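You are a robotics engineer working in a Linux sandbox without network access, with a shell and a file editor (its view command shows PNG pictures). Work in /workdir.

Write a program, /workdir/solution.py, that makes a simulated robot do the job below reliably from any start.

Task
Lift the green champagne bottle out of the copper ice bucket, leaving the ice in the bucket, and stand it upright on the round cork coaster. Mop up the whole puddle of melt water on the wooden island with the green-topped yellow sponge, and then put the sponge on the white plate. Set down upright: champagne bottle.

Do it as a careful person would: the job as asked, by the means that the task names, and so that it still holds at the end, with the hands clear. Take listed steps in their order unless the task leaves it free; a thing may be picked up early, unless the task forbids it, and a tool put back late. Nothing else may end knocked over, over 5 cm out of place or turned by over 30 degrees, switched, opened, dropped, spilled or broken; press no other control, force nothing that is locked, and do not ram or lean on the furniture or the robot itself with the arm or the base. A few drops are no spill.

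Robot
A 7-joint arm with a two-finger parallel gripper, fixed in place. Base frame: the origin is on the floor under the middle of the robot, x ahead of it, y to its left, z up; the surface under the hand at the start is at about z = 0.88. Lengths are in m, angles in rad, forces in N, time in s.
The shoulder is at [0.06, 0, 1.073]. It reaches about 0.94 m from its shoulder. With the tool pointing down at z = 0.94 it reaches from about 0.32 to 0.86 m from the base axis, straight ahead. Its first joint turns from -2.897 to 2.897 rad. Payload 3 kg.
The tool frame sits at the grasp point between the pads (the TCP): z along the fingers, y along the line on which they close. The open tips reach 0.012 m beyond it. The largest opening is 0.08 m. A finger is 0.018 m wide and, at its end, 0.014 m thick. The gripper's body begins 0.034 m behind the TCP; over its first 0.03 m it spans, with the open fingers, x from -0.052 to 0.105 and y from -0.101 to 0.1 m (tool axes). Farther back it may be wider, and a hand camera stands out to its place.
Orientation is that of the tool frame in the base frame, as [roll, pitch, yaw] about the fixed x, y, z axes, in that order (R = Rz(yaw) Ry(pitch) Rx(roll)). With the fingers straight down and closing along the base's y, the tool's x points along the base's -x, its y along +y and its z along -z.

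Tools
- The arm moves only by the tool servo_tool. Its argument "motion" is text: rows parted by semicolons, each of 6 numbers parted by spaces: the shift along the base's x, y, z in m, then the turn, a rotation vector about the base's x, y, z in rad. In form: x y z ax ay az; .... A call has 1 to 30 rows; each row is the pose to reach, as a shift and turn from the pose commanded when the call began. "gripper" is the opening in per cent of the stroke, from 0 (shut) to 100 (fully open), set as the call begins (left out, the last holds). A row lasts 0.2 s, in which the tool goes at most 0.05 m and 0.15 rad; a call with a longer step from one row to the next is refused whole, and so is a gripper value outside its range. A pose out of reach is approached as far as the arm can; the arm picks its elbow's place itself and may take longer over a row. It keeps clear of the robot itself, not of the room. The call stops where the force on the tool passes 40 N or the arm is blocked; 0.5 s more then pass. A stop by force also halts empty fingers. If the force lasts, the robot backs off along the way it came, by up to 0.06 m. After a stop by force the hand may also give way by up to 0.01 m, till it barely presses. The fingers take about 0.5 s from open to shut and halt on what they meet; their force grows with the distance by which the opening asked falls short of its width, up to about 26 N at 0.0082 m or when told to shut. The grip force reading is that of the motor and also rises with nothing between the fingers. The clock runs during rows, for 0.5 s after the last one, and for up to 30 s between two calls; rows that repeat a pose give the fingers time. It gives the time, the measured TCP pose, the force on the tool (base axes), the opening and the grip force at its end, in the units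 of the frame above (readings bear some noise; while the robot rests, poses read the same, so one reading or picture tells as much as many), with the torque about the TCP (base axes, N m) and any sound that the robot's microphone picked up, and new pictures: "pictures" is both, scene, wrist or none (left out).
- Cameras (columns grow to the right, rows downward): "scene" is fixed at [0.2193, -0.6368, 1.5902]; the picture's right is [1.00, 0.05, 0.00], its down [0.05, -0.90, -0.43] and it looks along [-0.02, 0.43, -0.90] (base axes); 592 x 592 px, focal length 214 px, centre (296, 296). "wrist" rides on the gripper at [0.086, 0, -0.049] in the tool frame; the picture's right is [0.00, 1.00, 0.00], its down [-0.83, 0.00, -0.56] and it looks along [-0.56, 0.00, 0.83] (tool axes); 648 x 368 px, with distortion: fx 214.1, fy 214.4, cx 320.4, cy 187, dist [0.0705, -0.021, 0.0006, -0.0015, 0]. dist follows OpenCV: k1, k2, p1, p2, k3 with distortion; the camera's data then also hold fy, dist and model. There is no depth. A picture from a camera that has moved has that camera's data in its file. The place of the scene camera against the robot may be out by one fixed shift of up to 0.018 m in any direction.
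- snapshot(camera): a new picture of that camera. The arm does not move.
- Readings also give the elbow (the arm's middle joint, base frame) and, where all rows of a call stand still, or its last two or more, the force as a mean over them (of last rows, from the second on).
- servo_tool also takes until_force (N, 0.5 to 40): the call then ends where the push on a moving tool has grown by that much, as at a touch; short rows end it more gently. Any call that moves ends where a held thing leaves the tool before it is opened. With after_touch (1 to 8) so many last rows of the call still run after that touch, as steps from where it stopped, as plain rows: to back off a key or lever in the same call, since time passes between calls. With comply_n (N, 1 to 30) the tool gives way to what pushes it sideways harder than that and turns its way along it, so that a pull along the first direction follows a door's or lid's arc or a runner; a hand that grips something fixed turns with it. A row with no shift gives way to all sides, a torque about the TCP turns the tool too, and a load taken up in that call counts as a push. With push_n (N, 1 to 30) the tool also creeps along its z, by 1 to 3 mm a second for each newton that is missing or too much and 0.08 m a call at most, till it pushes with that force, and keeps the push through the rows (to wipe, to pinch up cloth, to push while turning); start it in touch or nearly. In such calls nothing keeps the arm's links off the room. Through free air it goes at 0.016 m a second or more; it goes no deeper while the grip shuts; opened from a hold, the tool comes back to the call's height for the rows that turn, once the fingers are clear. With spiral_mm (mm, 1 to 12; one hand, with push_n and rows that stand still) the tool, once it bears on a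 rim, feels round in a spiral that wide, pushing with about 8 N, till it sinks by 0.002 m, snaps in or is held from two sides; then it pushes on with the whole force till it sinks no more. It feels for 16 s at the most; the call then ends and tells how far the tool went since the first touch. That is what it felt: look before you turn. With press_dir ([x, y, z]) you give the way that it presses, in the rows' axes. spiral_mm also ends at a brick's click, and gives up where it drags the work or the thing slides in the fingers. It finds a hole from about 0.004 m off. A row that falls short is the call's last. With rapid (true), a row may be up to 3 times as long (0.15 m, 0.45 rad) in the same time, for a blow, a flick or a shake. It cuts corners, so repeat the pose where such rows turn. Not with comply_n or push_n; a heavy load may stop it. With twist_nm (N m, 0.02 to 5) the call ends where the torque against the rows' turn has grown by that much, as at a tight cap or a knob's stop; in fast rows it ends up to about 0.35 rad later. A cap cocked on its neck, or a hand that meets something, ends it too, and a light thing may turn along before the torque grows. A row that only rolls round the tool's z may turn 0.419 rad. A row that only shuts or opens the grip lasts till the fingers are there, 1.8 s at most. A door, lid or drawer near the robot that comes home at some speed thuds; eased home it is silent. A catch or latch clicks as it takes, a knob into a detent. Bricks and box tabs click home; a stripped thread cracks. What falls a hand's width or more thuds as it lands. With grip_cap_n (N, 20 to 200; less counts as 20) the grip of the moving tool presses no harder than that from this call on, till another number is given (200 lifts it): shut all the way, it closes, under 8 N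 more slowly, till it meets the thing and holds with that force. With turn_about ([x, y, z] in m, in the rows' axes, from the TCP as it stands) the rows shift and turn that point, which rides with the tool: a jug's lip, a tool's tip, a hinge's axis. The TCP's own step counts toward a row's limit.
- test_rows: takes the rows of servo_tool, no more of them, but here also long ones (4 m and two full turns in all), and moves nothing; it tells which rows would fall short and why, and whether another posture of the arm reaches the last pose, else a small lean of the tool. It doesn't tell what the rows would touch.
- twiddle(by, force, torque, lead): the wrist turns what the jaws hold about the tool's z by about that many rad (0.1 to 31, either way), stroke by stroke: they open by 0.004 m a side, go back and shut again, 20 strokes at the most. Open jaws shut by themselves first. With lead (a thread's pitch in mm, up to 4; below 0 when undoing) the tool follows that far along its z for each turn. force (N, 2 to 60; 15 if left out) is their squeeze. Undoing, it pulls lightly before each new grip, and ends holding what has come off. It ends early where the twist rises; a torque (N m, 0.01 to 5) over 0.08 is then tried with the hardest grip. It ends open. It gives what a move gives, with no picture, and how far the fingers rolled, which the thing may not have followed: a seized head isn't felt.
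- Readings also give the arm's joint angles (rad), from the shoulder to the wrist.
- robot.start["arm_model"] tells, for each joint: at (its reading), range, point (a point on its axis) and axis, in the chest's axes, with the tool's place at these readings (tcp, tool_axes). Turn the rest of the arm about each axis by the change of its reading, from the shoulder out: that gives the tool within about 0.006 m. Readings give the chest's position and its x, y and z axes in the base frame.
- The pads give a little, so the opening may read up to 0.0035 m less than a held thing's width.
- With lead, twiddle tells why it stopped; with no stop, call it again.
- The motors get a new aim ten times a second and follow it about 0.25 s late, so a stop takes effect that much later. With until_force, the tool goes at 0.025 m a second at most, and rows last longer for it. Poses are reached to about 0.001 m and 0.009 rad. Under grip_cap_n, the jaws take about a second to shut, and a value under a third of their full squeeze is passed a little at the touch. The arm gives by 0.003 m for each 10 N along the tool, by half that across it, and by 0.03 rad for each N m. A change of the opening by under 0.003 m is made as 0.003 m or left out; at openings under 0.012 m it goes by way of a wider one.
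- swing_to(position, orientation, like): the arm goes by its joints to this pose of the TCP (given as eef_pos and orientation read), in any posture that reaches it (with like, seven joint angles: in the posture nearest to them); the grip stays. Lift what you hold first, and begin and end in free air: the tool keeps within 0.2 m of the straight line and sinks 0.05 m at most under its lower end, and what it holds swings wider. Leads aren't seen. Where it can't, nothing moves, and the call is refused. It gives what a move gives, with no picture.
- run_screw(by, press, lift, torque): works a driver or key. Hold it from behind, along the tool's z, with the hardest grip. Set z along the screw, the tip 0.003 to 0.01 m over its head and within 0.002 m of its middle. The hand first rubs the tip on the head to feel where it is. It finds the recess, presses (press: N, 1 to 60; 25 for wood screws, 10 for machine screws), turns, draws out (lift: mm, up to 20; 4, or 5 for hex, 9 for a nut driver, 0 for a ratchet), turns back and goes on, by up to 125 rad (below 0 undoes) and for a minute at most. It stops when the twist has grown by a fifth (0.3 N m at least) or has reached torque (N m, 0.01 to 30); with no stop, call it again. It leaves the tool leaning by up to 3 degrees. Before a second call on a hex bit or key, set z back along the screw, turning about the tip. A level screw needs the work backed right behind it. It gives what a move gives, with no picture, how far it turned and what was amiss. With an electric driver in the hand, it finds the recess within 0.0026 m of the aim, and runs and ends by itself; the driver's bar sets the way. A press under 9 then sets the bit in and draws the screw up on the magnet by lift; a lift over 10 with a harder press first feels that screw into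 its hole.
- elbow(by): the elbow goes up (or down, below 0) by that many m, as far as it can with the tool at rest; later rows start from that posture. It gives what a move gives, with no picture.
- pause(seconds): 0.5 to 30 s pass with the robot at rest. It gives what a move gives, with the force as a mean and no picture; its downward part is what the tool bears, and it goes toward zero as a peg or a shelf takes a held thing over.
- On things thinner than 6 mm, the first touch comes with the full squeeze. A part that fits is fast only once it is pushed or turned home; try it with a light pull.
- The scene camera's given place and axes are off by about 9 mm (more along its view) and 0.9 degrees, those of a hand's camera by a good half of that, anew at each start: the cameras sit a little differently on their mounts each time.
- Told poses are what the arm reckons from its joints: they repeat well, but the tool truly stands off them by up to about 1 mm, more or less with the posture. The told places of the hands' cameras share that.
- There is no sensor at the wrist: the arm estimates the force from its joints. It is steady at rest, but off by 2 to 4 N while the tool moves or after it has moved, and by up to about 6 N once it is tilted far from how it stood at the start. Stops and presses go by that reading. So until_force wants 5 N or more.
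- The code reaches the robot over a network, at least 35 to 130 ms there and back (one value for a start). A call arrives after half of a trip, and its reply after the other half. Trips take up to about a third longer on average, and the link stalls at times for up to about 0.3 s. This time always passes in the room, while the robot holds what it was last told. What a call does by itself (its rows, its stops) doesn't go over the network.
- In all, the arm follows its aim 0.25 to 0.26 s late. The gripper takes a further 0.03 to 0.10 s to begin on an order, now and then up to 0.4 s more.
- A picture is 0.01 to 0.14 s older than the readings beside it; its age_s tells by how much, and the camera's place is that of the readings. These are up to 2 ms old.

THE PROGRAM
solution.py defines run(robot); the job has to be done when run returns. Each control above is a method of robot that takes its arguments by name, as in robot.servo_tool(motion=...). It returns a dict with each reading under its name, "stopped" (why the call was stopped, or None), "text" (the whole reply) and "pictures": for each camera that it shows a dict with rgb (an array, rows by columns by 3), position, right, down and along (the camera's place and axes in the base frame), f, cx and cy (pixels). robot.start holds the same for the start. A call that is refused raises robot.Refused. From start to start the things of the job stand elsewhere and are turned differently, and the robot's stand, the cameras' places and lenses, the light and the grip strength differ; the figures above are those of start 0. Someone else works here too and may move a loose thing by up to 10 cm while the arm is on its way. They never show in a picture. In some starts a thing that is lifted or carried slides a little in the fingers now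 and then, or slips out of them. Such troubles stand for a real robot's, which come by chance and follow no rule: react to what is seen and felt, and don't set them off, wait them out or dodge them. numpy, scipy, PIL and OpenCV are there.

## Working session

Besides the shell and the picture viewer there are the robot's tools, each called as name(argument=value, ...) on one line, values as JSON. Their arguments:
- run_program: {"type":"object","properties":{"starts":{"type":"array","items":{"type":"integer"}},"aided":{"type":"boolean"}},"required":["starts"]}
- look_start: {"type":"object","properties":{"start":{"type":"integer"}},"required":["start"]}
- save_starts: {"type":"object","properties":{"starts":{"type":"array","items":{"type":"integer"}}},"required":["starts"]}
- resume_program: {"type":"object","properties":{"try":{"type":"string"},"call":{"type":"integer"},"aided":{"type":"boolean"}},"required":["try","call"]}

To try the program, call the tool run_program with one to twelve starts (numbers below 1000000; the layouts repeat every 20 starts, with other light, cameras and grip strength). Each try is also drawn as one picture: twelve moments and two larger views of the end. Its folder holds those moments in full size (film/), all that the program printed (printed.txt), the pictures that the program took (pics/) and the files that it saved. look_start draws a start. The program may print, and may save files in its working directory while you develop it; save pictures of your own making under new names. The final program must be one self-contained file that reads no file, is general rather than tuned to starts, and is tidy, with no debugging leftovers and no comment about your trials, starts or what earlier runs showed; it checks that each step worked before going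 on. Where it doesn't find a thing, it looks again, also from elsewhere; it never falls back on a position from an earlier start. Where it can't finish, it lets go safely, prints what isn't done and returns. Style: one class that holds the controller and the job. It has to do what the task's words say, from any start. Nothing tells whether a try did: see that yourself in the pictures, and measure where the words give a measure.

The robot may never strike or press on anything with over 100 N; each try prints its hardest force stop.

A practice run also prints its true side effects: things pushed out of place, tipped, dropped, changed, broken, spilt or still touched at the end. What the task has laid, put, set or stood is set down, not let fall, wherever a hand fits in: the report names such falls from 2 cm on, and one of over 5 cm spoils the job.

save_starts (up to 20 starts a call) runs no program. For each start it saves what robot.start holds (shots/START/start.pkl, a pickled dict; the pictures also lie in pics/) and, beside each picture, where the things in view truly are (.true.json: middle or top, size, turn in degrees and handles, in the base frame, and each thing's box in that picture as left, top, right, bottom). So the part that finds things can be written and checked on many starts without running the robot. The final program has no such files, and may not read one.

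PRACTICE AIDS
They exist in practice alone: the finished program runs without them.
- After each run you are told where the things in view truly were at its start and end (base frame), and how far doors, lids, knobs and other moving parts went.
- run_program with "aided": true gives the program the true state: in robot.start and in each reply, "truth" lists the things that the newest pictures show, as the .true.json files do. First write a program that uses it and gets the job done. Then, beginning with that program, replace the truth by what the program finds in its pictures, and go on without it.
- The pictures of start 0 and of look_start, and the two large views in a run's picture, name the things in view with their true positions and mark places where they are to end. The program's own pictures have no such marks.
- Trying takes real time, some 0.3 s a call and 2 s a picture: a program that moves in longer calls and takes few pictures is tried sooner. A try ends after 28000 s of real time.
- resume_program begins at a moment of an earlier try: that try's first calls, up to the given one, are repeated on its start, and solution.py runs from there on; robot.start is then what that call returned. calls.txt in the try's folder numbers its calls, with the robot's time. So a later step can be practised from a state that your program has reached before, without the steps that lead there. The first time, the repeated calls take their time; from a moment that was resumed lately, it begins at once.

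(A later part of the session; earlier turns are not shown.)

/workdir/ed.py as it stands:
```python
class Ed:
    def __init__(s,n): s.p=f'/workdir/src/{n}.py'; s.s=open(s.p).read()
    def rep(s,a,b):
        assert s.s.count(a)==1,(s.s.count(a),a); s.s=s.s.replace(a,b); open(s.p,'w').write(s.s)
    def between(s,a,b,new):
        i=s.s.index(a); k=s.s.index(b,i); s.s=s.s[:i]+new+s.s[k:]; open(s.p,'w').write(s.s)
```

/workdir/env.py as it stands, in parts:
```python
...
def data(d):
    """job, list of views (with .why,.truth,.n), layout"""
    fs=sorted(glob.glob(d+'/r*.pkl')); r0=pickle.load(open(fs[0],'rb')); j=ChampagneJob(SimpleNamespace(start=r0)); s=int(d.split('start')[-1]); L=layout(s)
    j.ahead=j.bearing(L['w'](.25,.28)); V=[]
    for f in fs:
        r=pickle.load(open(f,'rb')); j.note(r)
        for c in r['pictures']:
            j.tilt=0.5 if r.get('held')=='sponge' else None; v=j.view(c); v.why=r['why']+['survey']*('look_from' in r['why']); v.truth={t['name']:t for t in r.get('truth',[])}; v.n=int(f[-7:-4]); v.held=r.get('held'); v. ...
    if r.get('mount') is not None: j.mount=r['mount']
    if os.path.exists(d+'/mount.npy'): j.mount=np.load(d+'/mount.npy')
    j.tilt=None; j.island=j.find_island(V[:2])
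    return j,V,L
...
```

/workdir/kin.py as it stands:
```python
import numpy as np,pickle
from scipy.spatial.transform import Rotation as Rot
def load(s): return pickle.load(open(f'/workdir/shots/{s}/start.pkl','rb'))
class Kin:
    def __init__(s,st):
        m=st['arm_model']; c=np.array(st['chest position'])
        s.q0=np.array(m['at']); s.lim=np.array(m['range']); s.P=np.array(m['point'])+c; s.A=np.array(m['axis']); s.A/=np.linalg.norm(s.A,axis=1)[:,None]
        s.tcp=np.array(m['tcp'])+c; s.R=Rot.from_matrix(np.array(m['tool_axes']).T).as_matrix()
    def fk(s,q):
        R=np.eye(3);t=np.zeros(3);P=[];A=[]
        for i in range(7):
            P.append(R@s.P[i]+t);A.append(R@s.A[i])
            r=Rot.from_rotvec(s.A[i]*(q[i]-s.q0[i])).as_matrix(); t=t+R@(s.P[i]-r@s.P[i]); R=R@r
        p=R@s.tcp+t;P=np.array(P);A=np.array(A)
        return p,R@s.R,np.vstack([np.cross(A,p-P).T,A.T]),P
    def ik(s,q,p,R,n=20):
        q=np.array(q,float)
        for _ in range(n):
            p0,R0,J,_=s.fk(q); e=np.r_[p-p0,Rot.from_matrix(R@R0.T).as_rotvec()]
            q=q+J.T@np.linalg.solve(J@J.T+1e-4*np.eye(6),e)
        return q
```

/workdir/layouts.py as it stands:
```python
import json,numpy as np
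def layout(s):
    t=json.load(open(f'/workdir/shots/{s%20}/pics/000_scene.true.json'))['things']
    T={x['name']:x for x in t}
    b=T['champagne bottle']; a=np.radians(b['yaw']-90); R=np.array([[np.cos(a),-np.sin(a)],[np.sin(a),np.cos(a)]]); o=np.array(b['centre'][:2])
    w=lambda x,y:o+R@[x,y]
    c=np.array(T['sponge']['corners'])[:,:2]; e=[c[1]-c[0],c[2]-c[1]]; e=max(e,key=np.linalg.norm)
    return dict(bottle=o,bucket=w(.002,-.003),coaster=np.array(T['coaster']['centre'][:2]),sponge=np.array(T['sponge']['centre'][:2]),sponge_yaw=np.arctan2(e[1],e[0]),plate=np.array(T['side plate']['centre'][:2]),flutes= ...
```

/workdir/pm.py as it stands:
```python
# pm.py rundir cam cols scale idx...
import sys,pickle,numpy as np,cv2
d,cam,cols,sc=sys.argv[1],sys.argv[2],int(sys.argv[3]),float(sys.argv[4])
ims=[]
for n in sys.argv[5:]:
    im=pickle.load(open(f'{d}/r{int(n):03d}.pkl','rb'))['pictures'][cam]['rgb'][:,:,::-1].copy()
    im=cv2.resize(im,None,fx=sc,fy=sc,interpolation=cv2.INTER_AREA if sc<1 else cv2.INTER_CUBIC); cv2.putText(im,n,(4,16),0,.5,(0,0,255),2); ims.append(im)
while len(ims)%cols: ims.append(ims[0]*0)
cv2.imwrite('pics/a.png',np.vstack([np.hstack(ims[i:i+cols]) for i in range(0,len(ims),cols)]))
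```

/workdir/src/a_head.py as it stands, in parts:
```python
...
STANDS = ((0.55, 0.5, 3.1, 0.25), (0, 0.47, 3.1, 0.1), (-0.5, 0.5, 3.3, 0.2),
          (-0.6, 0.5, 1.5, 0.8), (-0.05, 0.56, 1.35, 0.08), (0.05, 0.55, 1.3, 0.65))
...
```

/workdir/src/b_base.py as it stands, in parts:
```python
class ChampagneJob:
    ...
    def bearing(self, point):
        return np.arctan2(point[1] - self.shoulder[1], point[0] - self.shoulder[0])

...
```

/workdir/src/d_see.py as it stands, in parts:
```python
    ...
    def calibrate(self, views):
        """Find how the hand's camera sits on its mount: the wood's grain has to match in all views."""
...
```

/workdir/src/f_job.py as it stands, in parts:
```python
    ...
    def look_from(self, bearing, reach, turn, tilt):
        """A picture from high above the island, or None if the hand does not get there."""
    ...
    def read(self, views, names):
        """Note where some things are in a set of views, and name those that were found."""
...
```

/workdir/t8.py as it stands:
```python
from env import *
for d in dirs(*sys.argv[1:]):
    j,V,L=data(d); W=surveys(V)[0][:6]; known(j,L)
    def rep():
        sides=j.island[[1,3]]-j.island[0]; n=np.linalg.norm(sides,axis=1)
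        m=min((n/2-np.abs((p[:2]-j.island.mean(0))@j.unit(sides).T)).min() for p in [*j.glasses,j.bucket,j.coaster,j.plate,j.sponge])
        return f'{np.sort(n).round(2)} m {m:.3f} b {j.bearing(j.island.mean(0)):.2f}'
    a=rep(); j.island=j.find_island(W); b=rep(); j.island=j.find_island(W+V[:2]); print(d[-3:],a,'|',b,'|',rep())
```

View /workdir/pics/a.png

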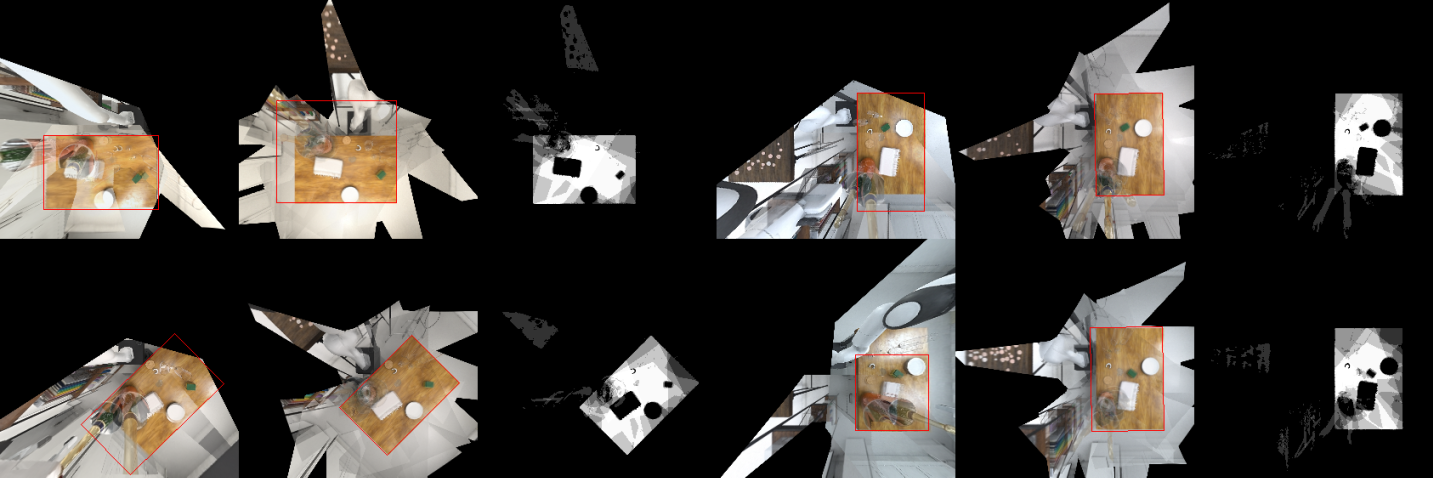

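```bash
cd /workdir && python - <<'EOF'
from ed import Ed
e=Ed('e_find')
e.rep("solid = ndimage.binary_opening(votes > 0, iterations=6)","solid = ndimage.binary_opening(votes > len(views) // 5, iterations=6)")
e.rep("least = max(0.22, *(0.5 * score","least = max(0.22, *(0.42 * score")
e=Ed('f_job')
e.between("        for aside, further in (","            missing -= self.read(views, LOOSE",'''        for aside, further in ((0, 0), (0, 0.04), (0.2, 0.08), (-0.2, -0.05)):
            ahead = self.bearing(self.pos if self.island is None else self.island.mean(0))
            views = [self.look_from(ahead + aside + side, reach + further, turn, tilt)
                     for side, reach, turn, tilt in STANDS]
            views = [view for view in views if view is not None]
            if len(views) < 3:
                continue
            if not self.mount.any():
                if not self.read(views, ["island"]) or abs(self.bearing(self.island.mean(0)) - ahead) > 0.15:
                    continue
                self.calibrate(views)
''')
EOF
sed -i 's/j.island=j.find_island(V\[:2\])/j.island=j.find_island(surveys(V)[0][:6])/' env.py
python t8.py 023 026 027 | cut -c1-34 | paste - - - -; python pm.py runs/027_start313 wrist 2 0.8 59 61
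```

```text
201 [0.79 1.2 ] m 0.047 b 0.85 | [	202 [0.79 1.2 ] m 0.067 b 1.09 | [	206 [0.8  1.19] m 0.122 b 1.14 | [	207 [0.8 1.2] m 0.101 b -0.25 | [0
211 [0.79 1.18] m 0.118 b -0.25 | 	212 [0.8 1.2] m 0.118 b 1.12 | [0.	214 [0.79 1.19] m 0.064 b 0.35 | [	219 [0.8 1.2] m 0.057 b -0.25 | [0
301 [0.79 1.19] m 0.047 b 0.85 | [	300 [0.79 1.19] m 0.044 b -1.09 | 	303 [0.8 1.2] m 0.110 b 1.22 | [0.	304 [0.8 1.2] m 0.058 b 0.41 | [0.
305 [0.8 1.2] m 0.100 b 1.09 | [0.	308 [0.79 1.19] m 0.122 b 1.21 | [	309 [0.8  1.19] m 0.122 b -0.51 | 	313 [0.8 1.2] m 0.122 b 1.18 | [0.
315 [0.79 1.2 ] m 0.044 b 0.32 | [	316 [0.79 1.19] m 0.071 b 0.31 | [	317 [0.8  1.21] m 0.066 b 1.11 | [	318 [0.8 1.2] m 0.122 b 1.09 | [0.
```

View /workdir/pics/a.png

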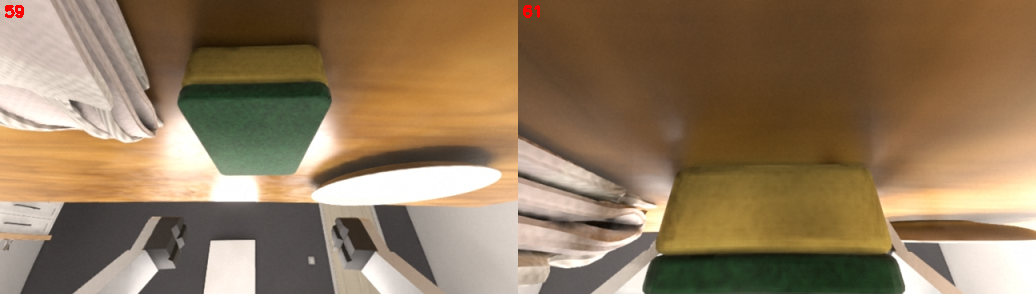

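```bash
cd /workdir && ls && cat build.sh && wc -l src/*.py && cat src/f_job.py
```

```text
bs.py
build.sh
crop.py
dump.py
ed.py
env.py
kin.py
lay.py
layouts.py
lift_test.py
mkres.py
mock.out
mock.py
mont.py
pics
pm.py
runs
short.sh
shots
solution.py
src
src_bak019
src_bak023
start0
summ.py
t1.py
t2.py
t3.py
t4.py
t5.py
t6.py
t7.py
t8.py
t9.py
tr.sh
#!/bin/bash
cd /workdir
if [ "$1" = final ]; then cat src/{a_head,b_base,c_arm,d_see,e_find,f_job,z_tail}.py | grep -v '# DEV' > solution.py
else cat src/{a_head,b_base,c_arm,x_dev,d_see,e_find,f_job,z_tail}.py > solution.py; fi
python -c "import solution"
   58 src/a_head.py
   38 src/b_base.py
  269 src/c_arm.py
  120 src/d_see.py
  188 src/e_find.py
  383 src/f_job.py
   80 src/x_aided.py
   29 src/x_cap.py
   20 src/x_dev.py
   22 src/x_test.py
   22 src/x_test_full.py
   23 src/x_truth.py
    4 src/z_tail.py
 1256 total

    # ------------------------------------------------------------------ looking round

    def posts(self, with_bottle=True):
        """The tall things as upright cylinders (x, y, radius, top); a ring fence till they are known."""
        if self.bottle is None or self.bucket is None:
            top = BUCKET_FLOOR_Z + BOTTLE_HEIGHT
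            return [(*self.around(angle, 0.62), 0.26, top) for angle in np.arange(0, 2 * np.pi, 0.35)]
        posts = [(*glass[:2], 0.036, TABLE_Z + GLASS_HEIGHT) for glass in self.glasses]
        posts += [(*self.bucket[:2], 0.114, TABLE_Z + BUCKET_HEIGHT), (*self.bucket[:2], 0.135, TABLE_Z + 0.195)]
        x, y, foot = self.bottle
        return posts + with_bottle * [(x, y, 0.045, foot + 0.19), (x, y, 0.026, foot + BOTTLE_HEIGHT)]

    def around(self, bearing, reach):
        return self.shoulder[:2] + reach * np.array([np.cos(bearing), np.sin(bearing)])

    def look_from(self, bearing, reach, turn, tilt):
        """A picture from high above the island, or None if the hand does not get there."""
        place = np.r_[self.around(bearing, reach), TABLE_Z + 0.53]

        def path_of(x, y, z, skew):
            return [(place + np.stack([x, y, z], -1), self.aim(bearing + turn + skew, tilt))]

        plan = self.plan(path_of, [(-0.1, 0.1), (-0.1, 0.1), (-0.04, 0.02), (-0.4, 0.4)], self.posts(),
                         lambda x, y, z, skew: 0.2 * np.sqrt(x * x + y * y + z * z) + 0.02 * abs(skew))
        return self.look() if self.enter(plan) else None

    def peek(self, point, slant=0.3, unlike=None):
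        """A close picture of a point, clear of the fingers and from another side than a given view."""
        def path_of(heading, tilt, away):
            rot = self.aim(heading, tilt)
            return [(point - rot @ [0.086, 0, -0.049] - away[..., None] * (rot @ [-0.17, 0, 0.985]), rot)]

        def price(heading, tilt, away):
            alike = 0 if unlike is None else np.maximum(self.aim(heading, 0)[..., 1] @ unlike.axes[0], 0.2)
            return 0.15 * away + 0.03 * abs(tilt - slant) + 0.03 * alike

        plan = self.plan(path_of, [(-4, 4), (slant - 0.5, max(slant, 0.7)), (0.22, 0.45)], self.posts(), price)
        return self.look() if self.enter(plan) else None

    def peek_twice(self, point, slant, other_slant):
        """Close pictures of a point from two sides, as far as the hand gets there."""
        first = self.peek(point, slant)
        return [view for view in (first, self.peek(point, other_slant, first)) if view is not None]

    def read(self, views, names):
        """Note where some things are in a set of views, and name those that were found."""
        found = set()
        for name in names:
            place = getattr(self, "find_" + name)(views)
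            self.log("found", name, None if place is None else (place.mean(0).round(3), len(place)) if name == "puddle" else np.round(place, 3).tolist())  # DEV
            if place is not None:
                setattr(self, name, place)
                found.add(name)
        return found

    def survey(self, *needed):
        """Look over the island, again from elsewhere while a needed thing is missing. True if none is."""
        missing = set(needed)
        for aside, further in ((0, 0), (0, 0.04), (0.2, 0.08), (-0.2, -0.05)):
            ahead = self.bearing(self.pos if self.island is None else self.island.mean(0))
            views = [self.look_from(ahead + aside + side, reach + further, turn, tilt)
                     for side, reach, turn, tilt in STANDS]
            views = [view for view in views if view is not None]
            if len(views) < 3:
                continue
            if not self.mount.any():
                if not self.read(views, ["island"]) or abs(self.bearing(self.island.mean(0)) - ahead) > 0.15:
                    continue
                self.calibrate(views)
            missing -= self.read(views, LOOSE_THINGS + ("puddle" in missing) * ("puddle",))
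            if "bottle" in missing and self.bucket is not None:
                views = self.peek_twice(self.bucket + 0.27 * UP, 0.95, 0.95)
                missing -= self.read(views, ["bottle"] * bool(views))
            if not missing:
                return True
        print("Not found:", ", ".join(sorted(missing)))
        return False

    # ------------------------------------------------------------------ the bottle

    def at_neck(self, foot, heading, rise=0.0, lean=0.0, back=0.0):
        """Pose of the hand about the neck of a bottle that is raised above a place."""
        rot = self.aim(heading, LEVEL + lean)
        height = np.interp(self.width, NECK_WIDTHS, NECK_HEIGHTS)
        return foot + rise * UP + rot @ [height, 0, NECK_DEPTH - back], rot

    def stations(self, goal, heading, turn):
        """Stages (foot, heading, rise) that take the bottle over all that stands in its way."""
        line = np.linspace(self.bottle[:2], goal[:2], 30)
        tops = [top for x, y, radius, top in self.posts(with_bottle=False)
                if np.linalg.norm(line - (x, y), axis=1).min() < radius + 0.06]
        high = max([top + 0.058 for top in tops] + [goal[2] + 0.028])
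        return [(self.bottle, heading, high - self.bottle[2])] + [
            (goal, heading + turn, min(rise, high - goal[2])) for rise in (np.inf, 0.06, 0.014)]

    def way_to(self, goal, heading, turn):
        """Poses that carry the lifted bottle to a place, set it down and leave it."""
        put = goal, heading + turn
        return [self.at_neck(*station, LEAN) for station in self.stations(goal, heading, turn)] + [
            self.at_neck(*put), self.at_neck(*put, 0.01, back=0.04), self.at_neck(*put, 0.17, back=0.05)]

    def plan_bottle(self):
        def path_of(heading, turn):
            take = self.bottle, heading
            return [self.at_neck(*take, 0.03, back=0.1), self.at_neck(*take), self.at_neck(*take, 0.028, LEAN),
                    *self.way_to(self.coaster, heading, turn)]

        ahead = self.bearing(self.bottle)
        return self.plan(path_of, [(ahead - 2, ahead + 2), (-2, 2)], self.posts(with_bottle=False),
                         lambda heading, turn: 0.003 * abs(turn) + 0.002 * abs(heading - ahead))

    def holds_bottle(self):
        """Whether the jaws are about the neck and the arm bears the bottle's weight."""
        return 0.02 < self.width < 0.05 and self.force[2] < self.unladen - 8

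    def carry(self, goal, turn):
        """Bring the held bottle to just above a place. If it is stopped on the way across, it goes back."""
        def reach(station, speed=0.055, **options):
            return self.glide(*self.at_neck(*station, LEAN), speed, **options) and self.holds_bottle()

        up, across, down, close = self.stations(goal, self.heading(), turn)
        if not reach(up):
            return False
        if not reach(across):
            reach(up)
            return False
        self.bottle = goal
        return reach(down) and reach(close, 0.025, until_force=12)

    def follow_coaster(self, before):
        """Take the bottle after the coaster if the scene camera now shows a disc where it showed none."""
        known = [self.coaster] + [point for score, point in before if score > 0.25]
        discs = [(score, point) for score, point in self.cork_discs([self.look("scene")], self.coaster)
                 if np.linalg.norm(known - point, axis=1).min() > 0.03]
        was, now = self.best(before, 0.65), self.best(discs, 0.62)
        self.log("scene coaster", was, now, [round(float(score), 2) for score, _ in discs])  # DEV
        if now is None:
            return
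        goal = now if was is None or np.linalg.norm(was - self.coaster) > 0.05 else self.coaster + now - was
        turns = np.linspace(-1.2, 1.2, 25)
        rooms = self.follow([self.joints] * len(turns), self.way_to(goal, self.heading(), turns),
                            self.posts(with_bottle=False))
        choice = np.argmax(np.minimum(rooms, 2 * ROOMY) - 0.005 * np.abs(turns))
        if rooms[choice] > ROOMY / 2:
            self.coaster = goal
            self.carry(goal, turns[choice])

    def set_down(self):
        """Right the held bottle just over its place and lower it till its weight is borne.

        A bottle that has slid touches early, and it leans less than the hand does.
        """
        place = self.bottle, self.heading()
        if self.glide(*self.at_neck(*place, 0.014, LEAN), speed=0.015, until_force=10) and self.width > 0.031:
            sway = np.interp(self.width, (0.031, 0.034), (-0.005, 0.005))
            self.glide(*self.at_neck(*place, 0.003, back=sway), speed=0.015, until_force=20)
        if self.rot[2, 2] > 0.6 * LEAN:
            pos, rot = self.at_neck(*place, lean=LEAN / 2, back=-0.01)
            self.glide(self.pos + 0.007 * UP, speed=0.02)
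            self.glide(np.r_[pos[:2], self.pos[2]], rot, speed=0.02)
        for _ in range(60):
            if self.force[2] > self.unladen - 5 or not self.send([[0, 0, -0.0015, 0, 0, 0]]):
                break

    def leave_bottle(self):
        self.grip(OPEN)
        self.glide(self.pos + self.rot @ [0.005, 0, -0.035], speed=0.05)
        self.glide(np.r_[self.pos[:2] - 0.015 * self.rot[:2, 2], self.bottle[2] + BOTTLE_HEIGHT + 0.07])

    def move_bottle(self, fussy):
        """One go at taking the bottle by its neck to the coaster; it is put back if it sits badly."""
        plan = self.plan_bottle()
        if not self.enter(plan):
            return
        discs = self.cork_discs([self.look("scene")], self.coaster)
        seen = self.find_bottle([self.look()], self.bottle)
        self.log("bottle seen", seen)  # DEV
        if seen is None or np.linalg.norm(seen - self.bottle) > 0.015:
            return
        self.bottle, (heading, turn) = (self.bottle + seen) / 2, plan.choice
        self.glide(*self.at_neck(self.bottle, heading, back=-0.005), speed=0.04)
        self.unladen = self.force[2]
        self.grip(0)
        lifted = self.width > 0.029 and self.glide(*self.at_neck(self.bottle, heading, 0.028, LEAN), speed=0.015)
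        wedged = 0.0315 < self.width < 0.0349
        if lifted and self.holds_bottle() and (wedged or not fussy) and self.carry(self.coaster, turn):
            self.follow_coaster(discs)
        if self.holds_bottle():
            self.set_down()
        self.leave_bottle()

    def stand_bottle(self):
        """Move the bottle till the pictures show it upright on the coaster."""
        if any(thing is None for thing in (self.bucket, self.bottle, self.coaster)):
            return False
        for fussy in (True, True, False, False, False):
            self.move_bottle(fussy)
            if not self.survey("bottle"):
                return False
            if np.linalg.norm(self.bottle - self.coaster) < (0.014 if fussy else 0.02):
                return True
        return False

    # ------------------------------------------------------------------ the sponge

    def plan_grasp(self, tilt):
        def path_of(side, skew, roll):
            rot = self.aim(self.sponge[3] + np.pi * (side > 0) + skew, tilt, roll)
            return [(self.sponge[:3] + (SPONGE_HOLD + rise) * UP, rot) for rise in (0.06, 0)]

        return self.plan(path_of, [(-1, 1), (-0.33, 0.33), (-0.15, 0.15)], self.posts(),
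                         lambda side, skew, roll: 0.1 * skew ** 2 + 0.4 * roll ** 2)

    def plan_wipe(self, tilt):
        """A path that sets the sponge on the puddle's middle and takes it round the edge, both ways."""
        lap = [(0, 1), (1, 0.8), (1, -0.8), (0, -1), (-1, -0.8), (-1, 0.8), (0, 1), (0, 0)]

        def path_of(heading):
            rot, flat = self.aim(heading, tilt), self.aim(heading, 0)
            local = self.puddle @ flat[..., :2, :2]
            low, high = local.min(-2), local.max(-2)
            sweep = np.maximum((high - low) / 2 - [0.023, 0.008], 0.012)
            spots = [np.einsum("...ij,...j->...i", flat[..., :2], (low + high) / 2 + sweep * corner)
                     + (TABLE_Z + SPONGE_HOLD - 0.002) * UP for corner in [(0, 0), *lap]]
            return [(spot, rot) for spot in [spots[0] + 0.06 * UP, *spots]]

        return self.plan(path_of, [(-4, 4)], self.posts())

    def plan_plate(self, tilt):
        flat = self.aim(self.bearing(self.plate), 0)

        def path_of(heading, lean, roll, out, aside):
            rise = SPONGE_HOLD + 0.002 + 0.03 * (abs(lean) + abs(roll))
            spot = self.plate + np.stack([out, aside, -rise], -1) @ flat.T
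            return [(spot + lift * UP, self.aim(heading, tilt + lean, roll)) for lift in (0.05, 0)]

        def price(heading, lean, roll, out, aside):
            off = np.hypot(out, aside)
            return 0.1 * (lean ** 2 + roll ** 2) + 7 * off ** 2 + 2 * np.maximum(off - 0.025, 0)

        return self.plan(path_of, [(-4, 4), (-0.2, 0.2), (-0.25, 0.25), (-0.05, 0), (-0.02, 0.02)], self.posts(), price)

    def sponge_share(self, view, tilt, below=0.0):
        """How much of the space between the fingers, or of that below them, shows the sponge's top."""
        patch = self.grid((0, 0), 1, 0.25, SPONGE_SIZE[2] - SPONGE_HOLD) * [0.03, min(self.width / 3, 0.018), 1]
        places = self.pos - below * UP + patch @ self.aim(0, tilt) @ self.rot.T
        green, inside = self.sample(view, places, view.green, np.ones_like(view.green)).sum((0, 1))
        self.log("share", green / max(inside, 1), inside)  # DEV
        return green / max(inside, 1)

    def holds_sponge(self, view=None):
        """Whether the sponge is still felt and seen in the hand; if it is not, the hand opens."""
        if self.tilt is not None and (self.sponge_share(view or self.look(), self.tilt) < 0.3 or self.squeeze < 2):
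            self.tilt = self.sponge = None
            self.grip(OPEN)
        return self.tilt is not None

    def pick_tilt(self, uses):
        """The tilt of the fingers that suits the grasp and the uses, or as many of the first ones as can be."""
        rooms = []
        for tilt in SPONGE_TILTS:
            rooms.append([planner(tilt).room for planner in (self.plan_grasp, *uses)])
            self.log("rooms", tilt, np.round(rooms[-1], 3))  # DEV
            if min(rooms[-1]) > 1.5 * ROOMY:
                break
        if np.min(rooms, 1).max() < ROOMY / 2:
            rooms = np.array(rooms)[:, :2]
        return SPONGE_TILTS[np.min(rooms, 1).argmax()]

    def take_sponge(self, *uses):
        """Have the sponge in the hand; if it is not where it was last seen, look for it again."""
        if self.holds_sponge():
            return True
        for attempt in range(4):
            if (attempt or self.sponge is None) and not self.survey("sponge"):
                break
            tilt = self.pick_tilt(uses)
            plan = self.plan_grasp(tilt)
            if not self.enter(plan) or self.sponge_share(self.look(), tilt, below=0.06) < 0.85:
                continue
            above, spot = plan.path
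            if self.glide(*spot, speed=0.05) and self.sponge_share(self.look(), tilt) > 0.85:
                self.grip(SPONGE_SQUEEZE)
                self.tilt = tilt
            self.glide(*above, speed=0.08)
            if self.holds_sponge():
                return True
        return False

    def lay_sponge(self, above):
        """Open the fingers about the sponge, which rests on something, and lift them off it."""
        self.grip(0.07)
        self.tilt = self.sponge = None
        self.glide(*above, speed=0.06)
        self.grip(OPEN)

    def park_sponge(self):
        """Lay a held sponge down at the place of the puddle, which is known to be free."""
        if self.tilt is not None and self.puddle is not None:
            plan = self.plan_wipe(self.tilt)
            if self.enter(plan):
                self.glide(*plan.path[1], speed=0.05)
                self.lay_sponge(plan.path[0])

    def is_dry(self):
        """Whether close pictures from two sides, which glare differently, show no water."""
        drops = self.find_drops(self.peek_twice(np.r_[self.puddle.mean(0), TABLE_Z], 0.3, 0.55))
        return drops is not None and not len(drops)

    def mop(self):
        """Wipe over the whole puddle till no water is seen."""
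        if (self.puddle is None or self.is_dry()) and not self.survey("puddle"):
            return False
        uses = [self.plan_wipe] + [self.plan_plate] * (self.plate is not None)
        for _ in range(4):
            if not self.take_sponge(*uses):
                return False
            plan = self.plan_wipe(self.tilt)
            if not (self.enter(plan) and self.holds_sponge()):
                continue
            above, *spots = plan.path
            wiped = all(self.glide(*spot, speed=0.05) for spot in spots + spots[-2::-1])
            self.glide(np.r_[self.pos[:2], above[0][2]], speed=0.08)
            if wiped and self.holds_sponge() and self.is_dry():
                return True
        return False

    def plate_stayed(self, view):
        """Whether a close picture shows the plate where it was; a new place of it is noted."""
        seen = self.find_plate([view], self.plate)
        self.log("plate seen", seen)  # DEV
        if seen is None:
            inside = self.plate + 0.075 * SPOKES[None]
            return self.sample(view, inside, view.wood & (view.red > 0.2)).sum() < 3
        moved, self.plate = np.linalg.norm(seen - self.plate), seen
        return moved < 0.012

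    def put_sponge_away(self):
        """Lay the sponge on the plate and see that it lies there."""
        for _ in range(5):
            if self.plate is None or not self.take_sponge(self.plan_plate):
                return False
            plan = self.plan_plate(self.tilt)
            if not self.enter(plan):
                self.park_sponge()
                continue
            above, spot = plan.path
            view = self.look()
            if not self.holds_sponge(view):
                continue
            if not (self.plate_stayed(view) and self.glide(*spot, speed=0.04) and self.plate_stayed(self.look())):
                self.glide(*above, speed=0.06)
                self.survey("plate")
                continue
            self.lay_sponge(above)
            if self.sponge_on_plate():
                return True
        return False

    def sponge_on_plate(self):
        view = self.peek(self.plate)
        if view is not None and self.plate_stayed(view):
            self.sponge = self.find_sponge([view], self.plate)
        if self.sponge is None and not self.survey("sponge", "plate"):
            return False
        return np.linalg.norm(self.sponge[:2] - self.plate[:2]) < 0.055

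    # ------------------------------------------------------------------ the job

    def run(self):
        self.island = self.find_island([self.view("scene"), self.view("wrist")])
        if self.pos[2] < TABLE_Z + 0.46:
            self.glide(np.r_[self.pos[:2], TABLE_Z + 0.47])
        self.survey(*LOOSE_THINGS, "puddle")
        steps = (("standing the bottle on the coaster", self.stand_bottle),
                 ("mopping up the puddle", self.mop),
                 ("putting the sponge on the plate", self.put_sponge_away))
        undone = [name for name, step in steps if not step()]
        self.park_sponge()
        if self.pos[2] < TABLE_Z + 0.12:
            self.peek(np.r_[self.pos[:2], TABLE_Z + 0.05])
        print("Not done: " + "; ".join(undone) if undone else "All done.")
```

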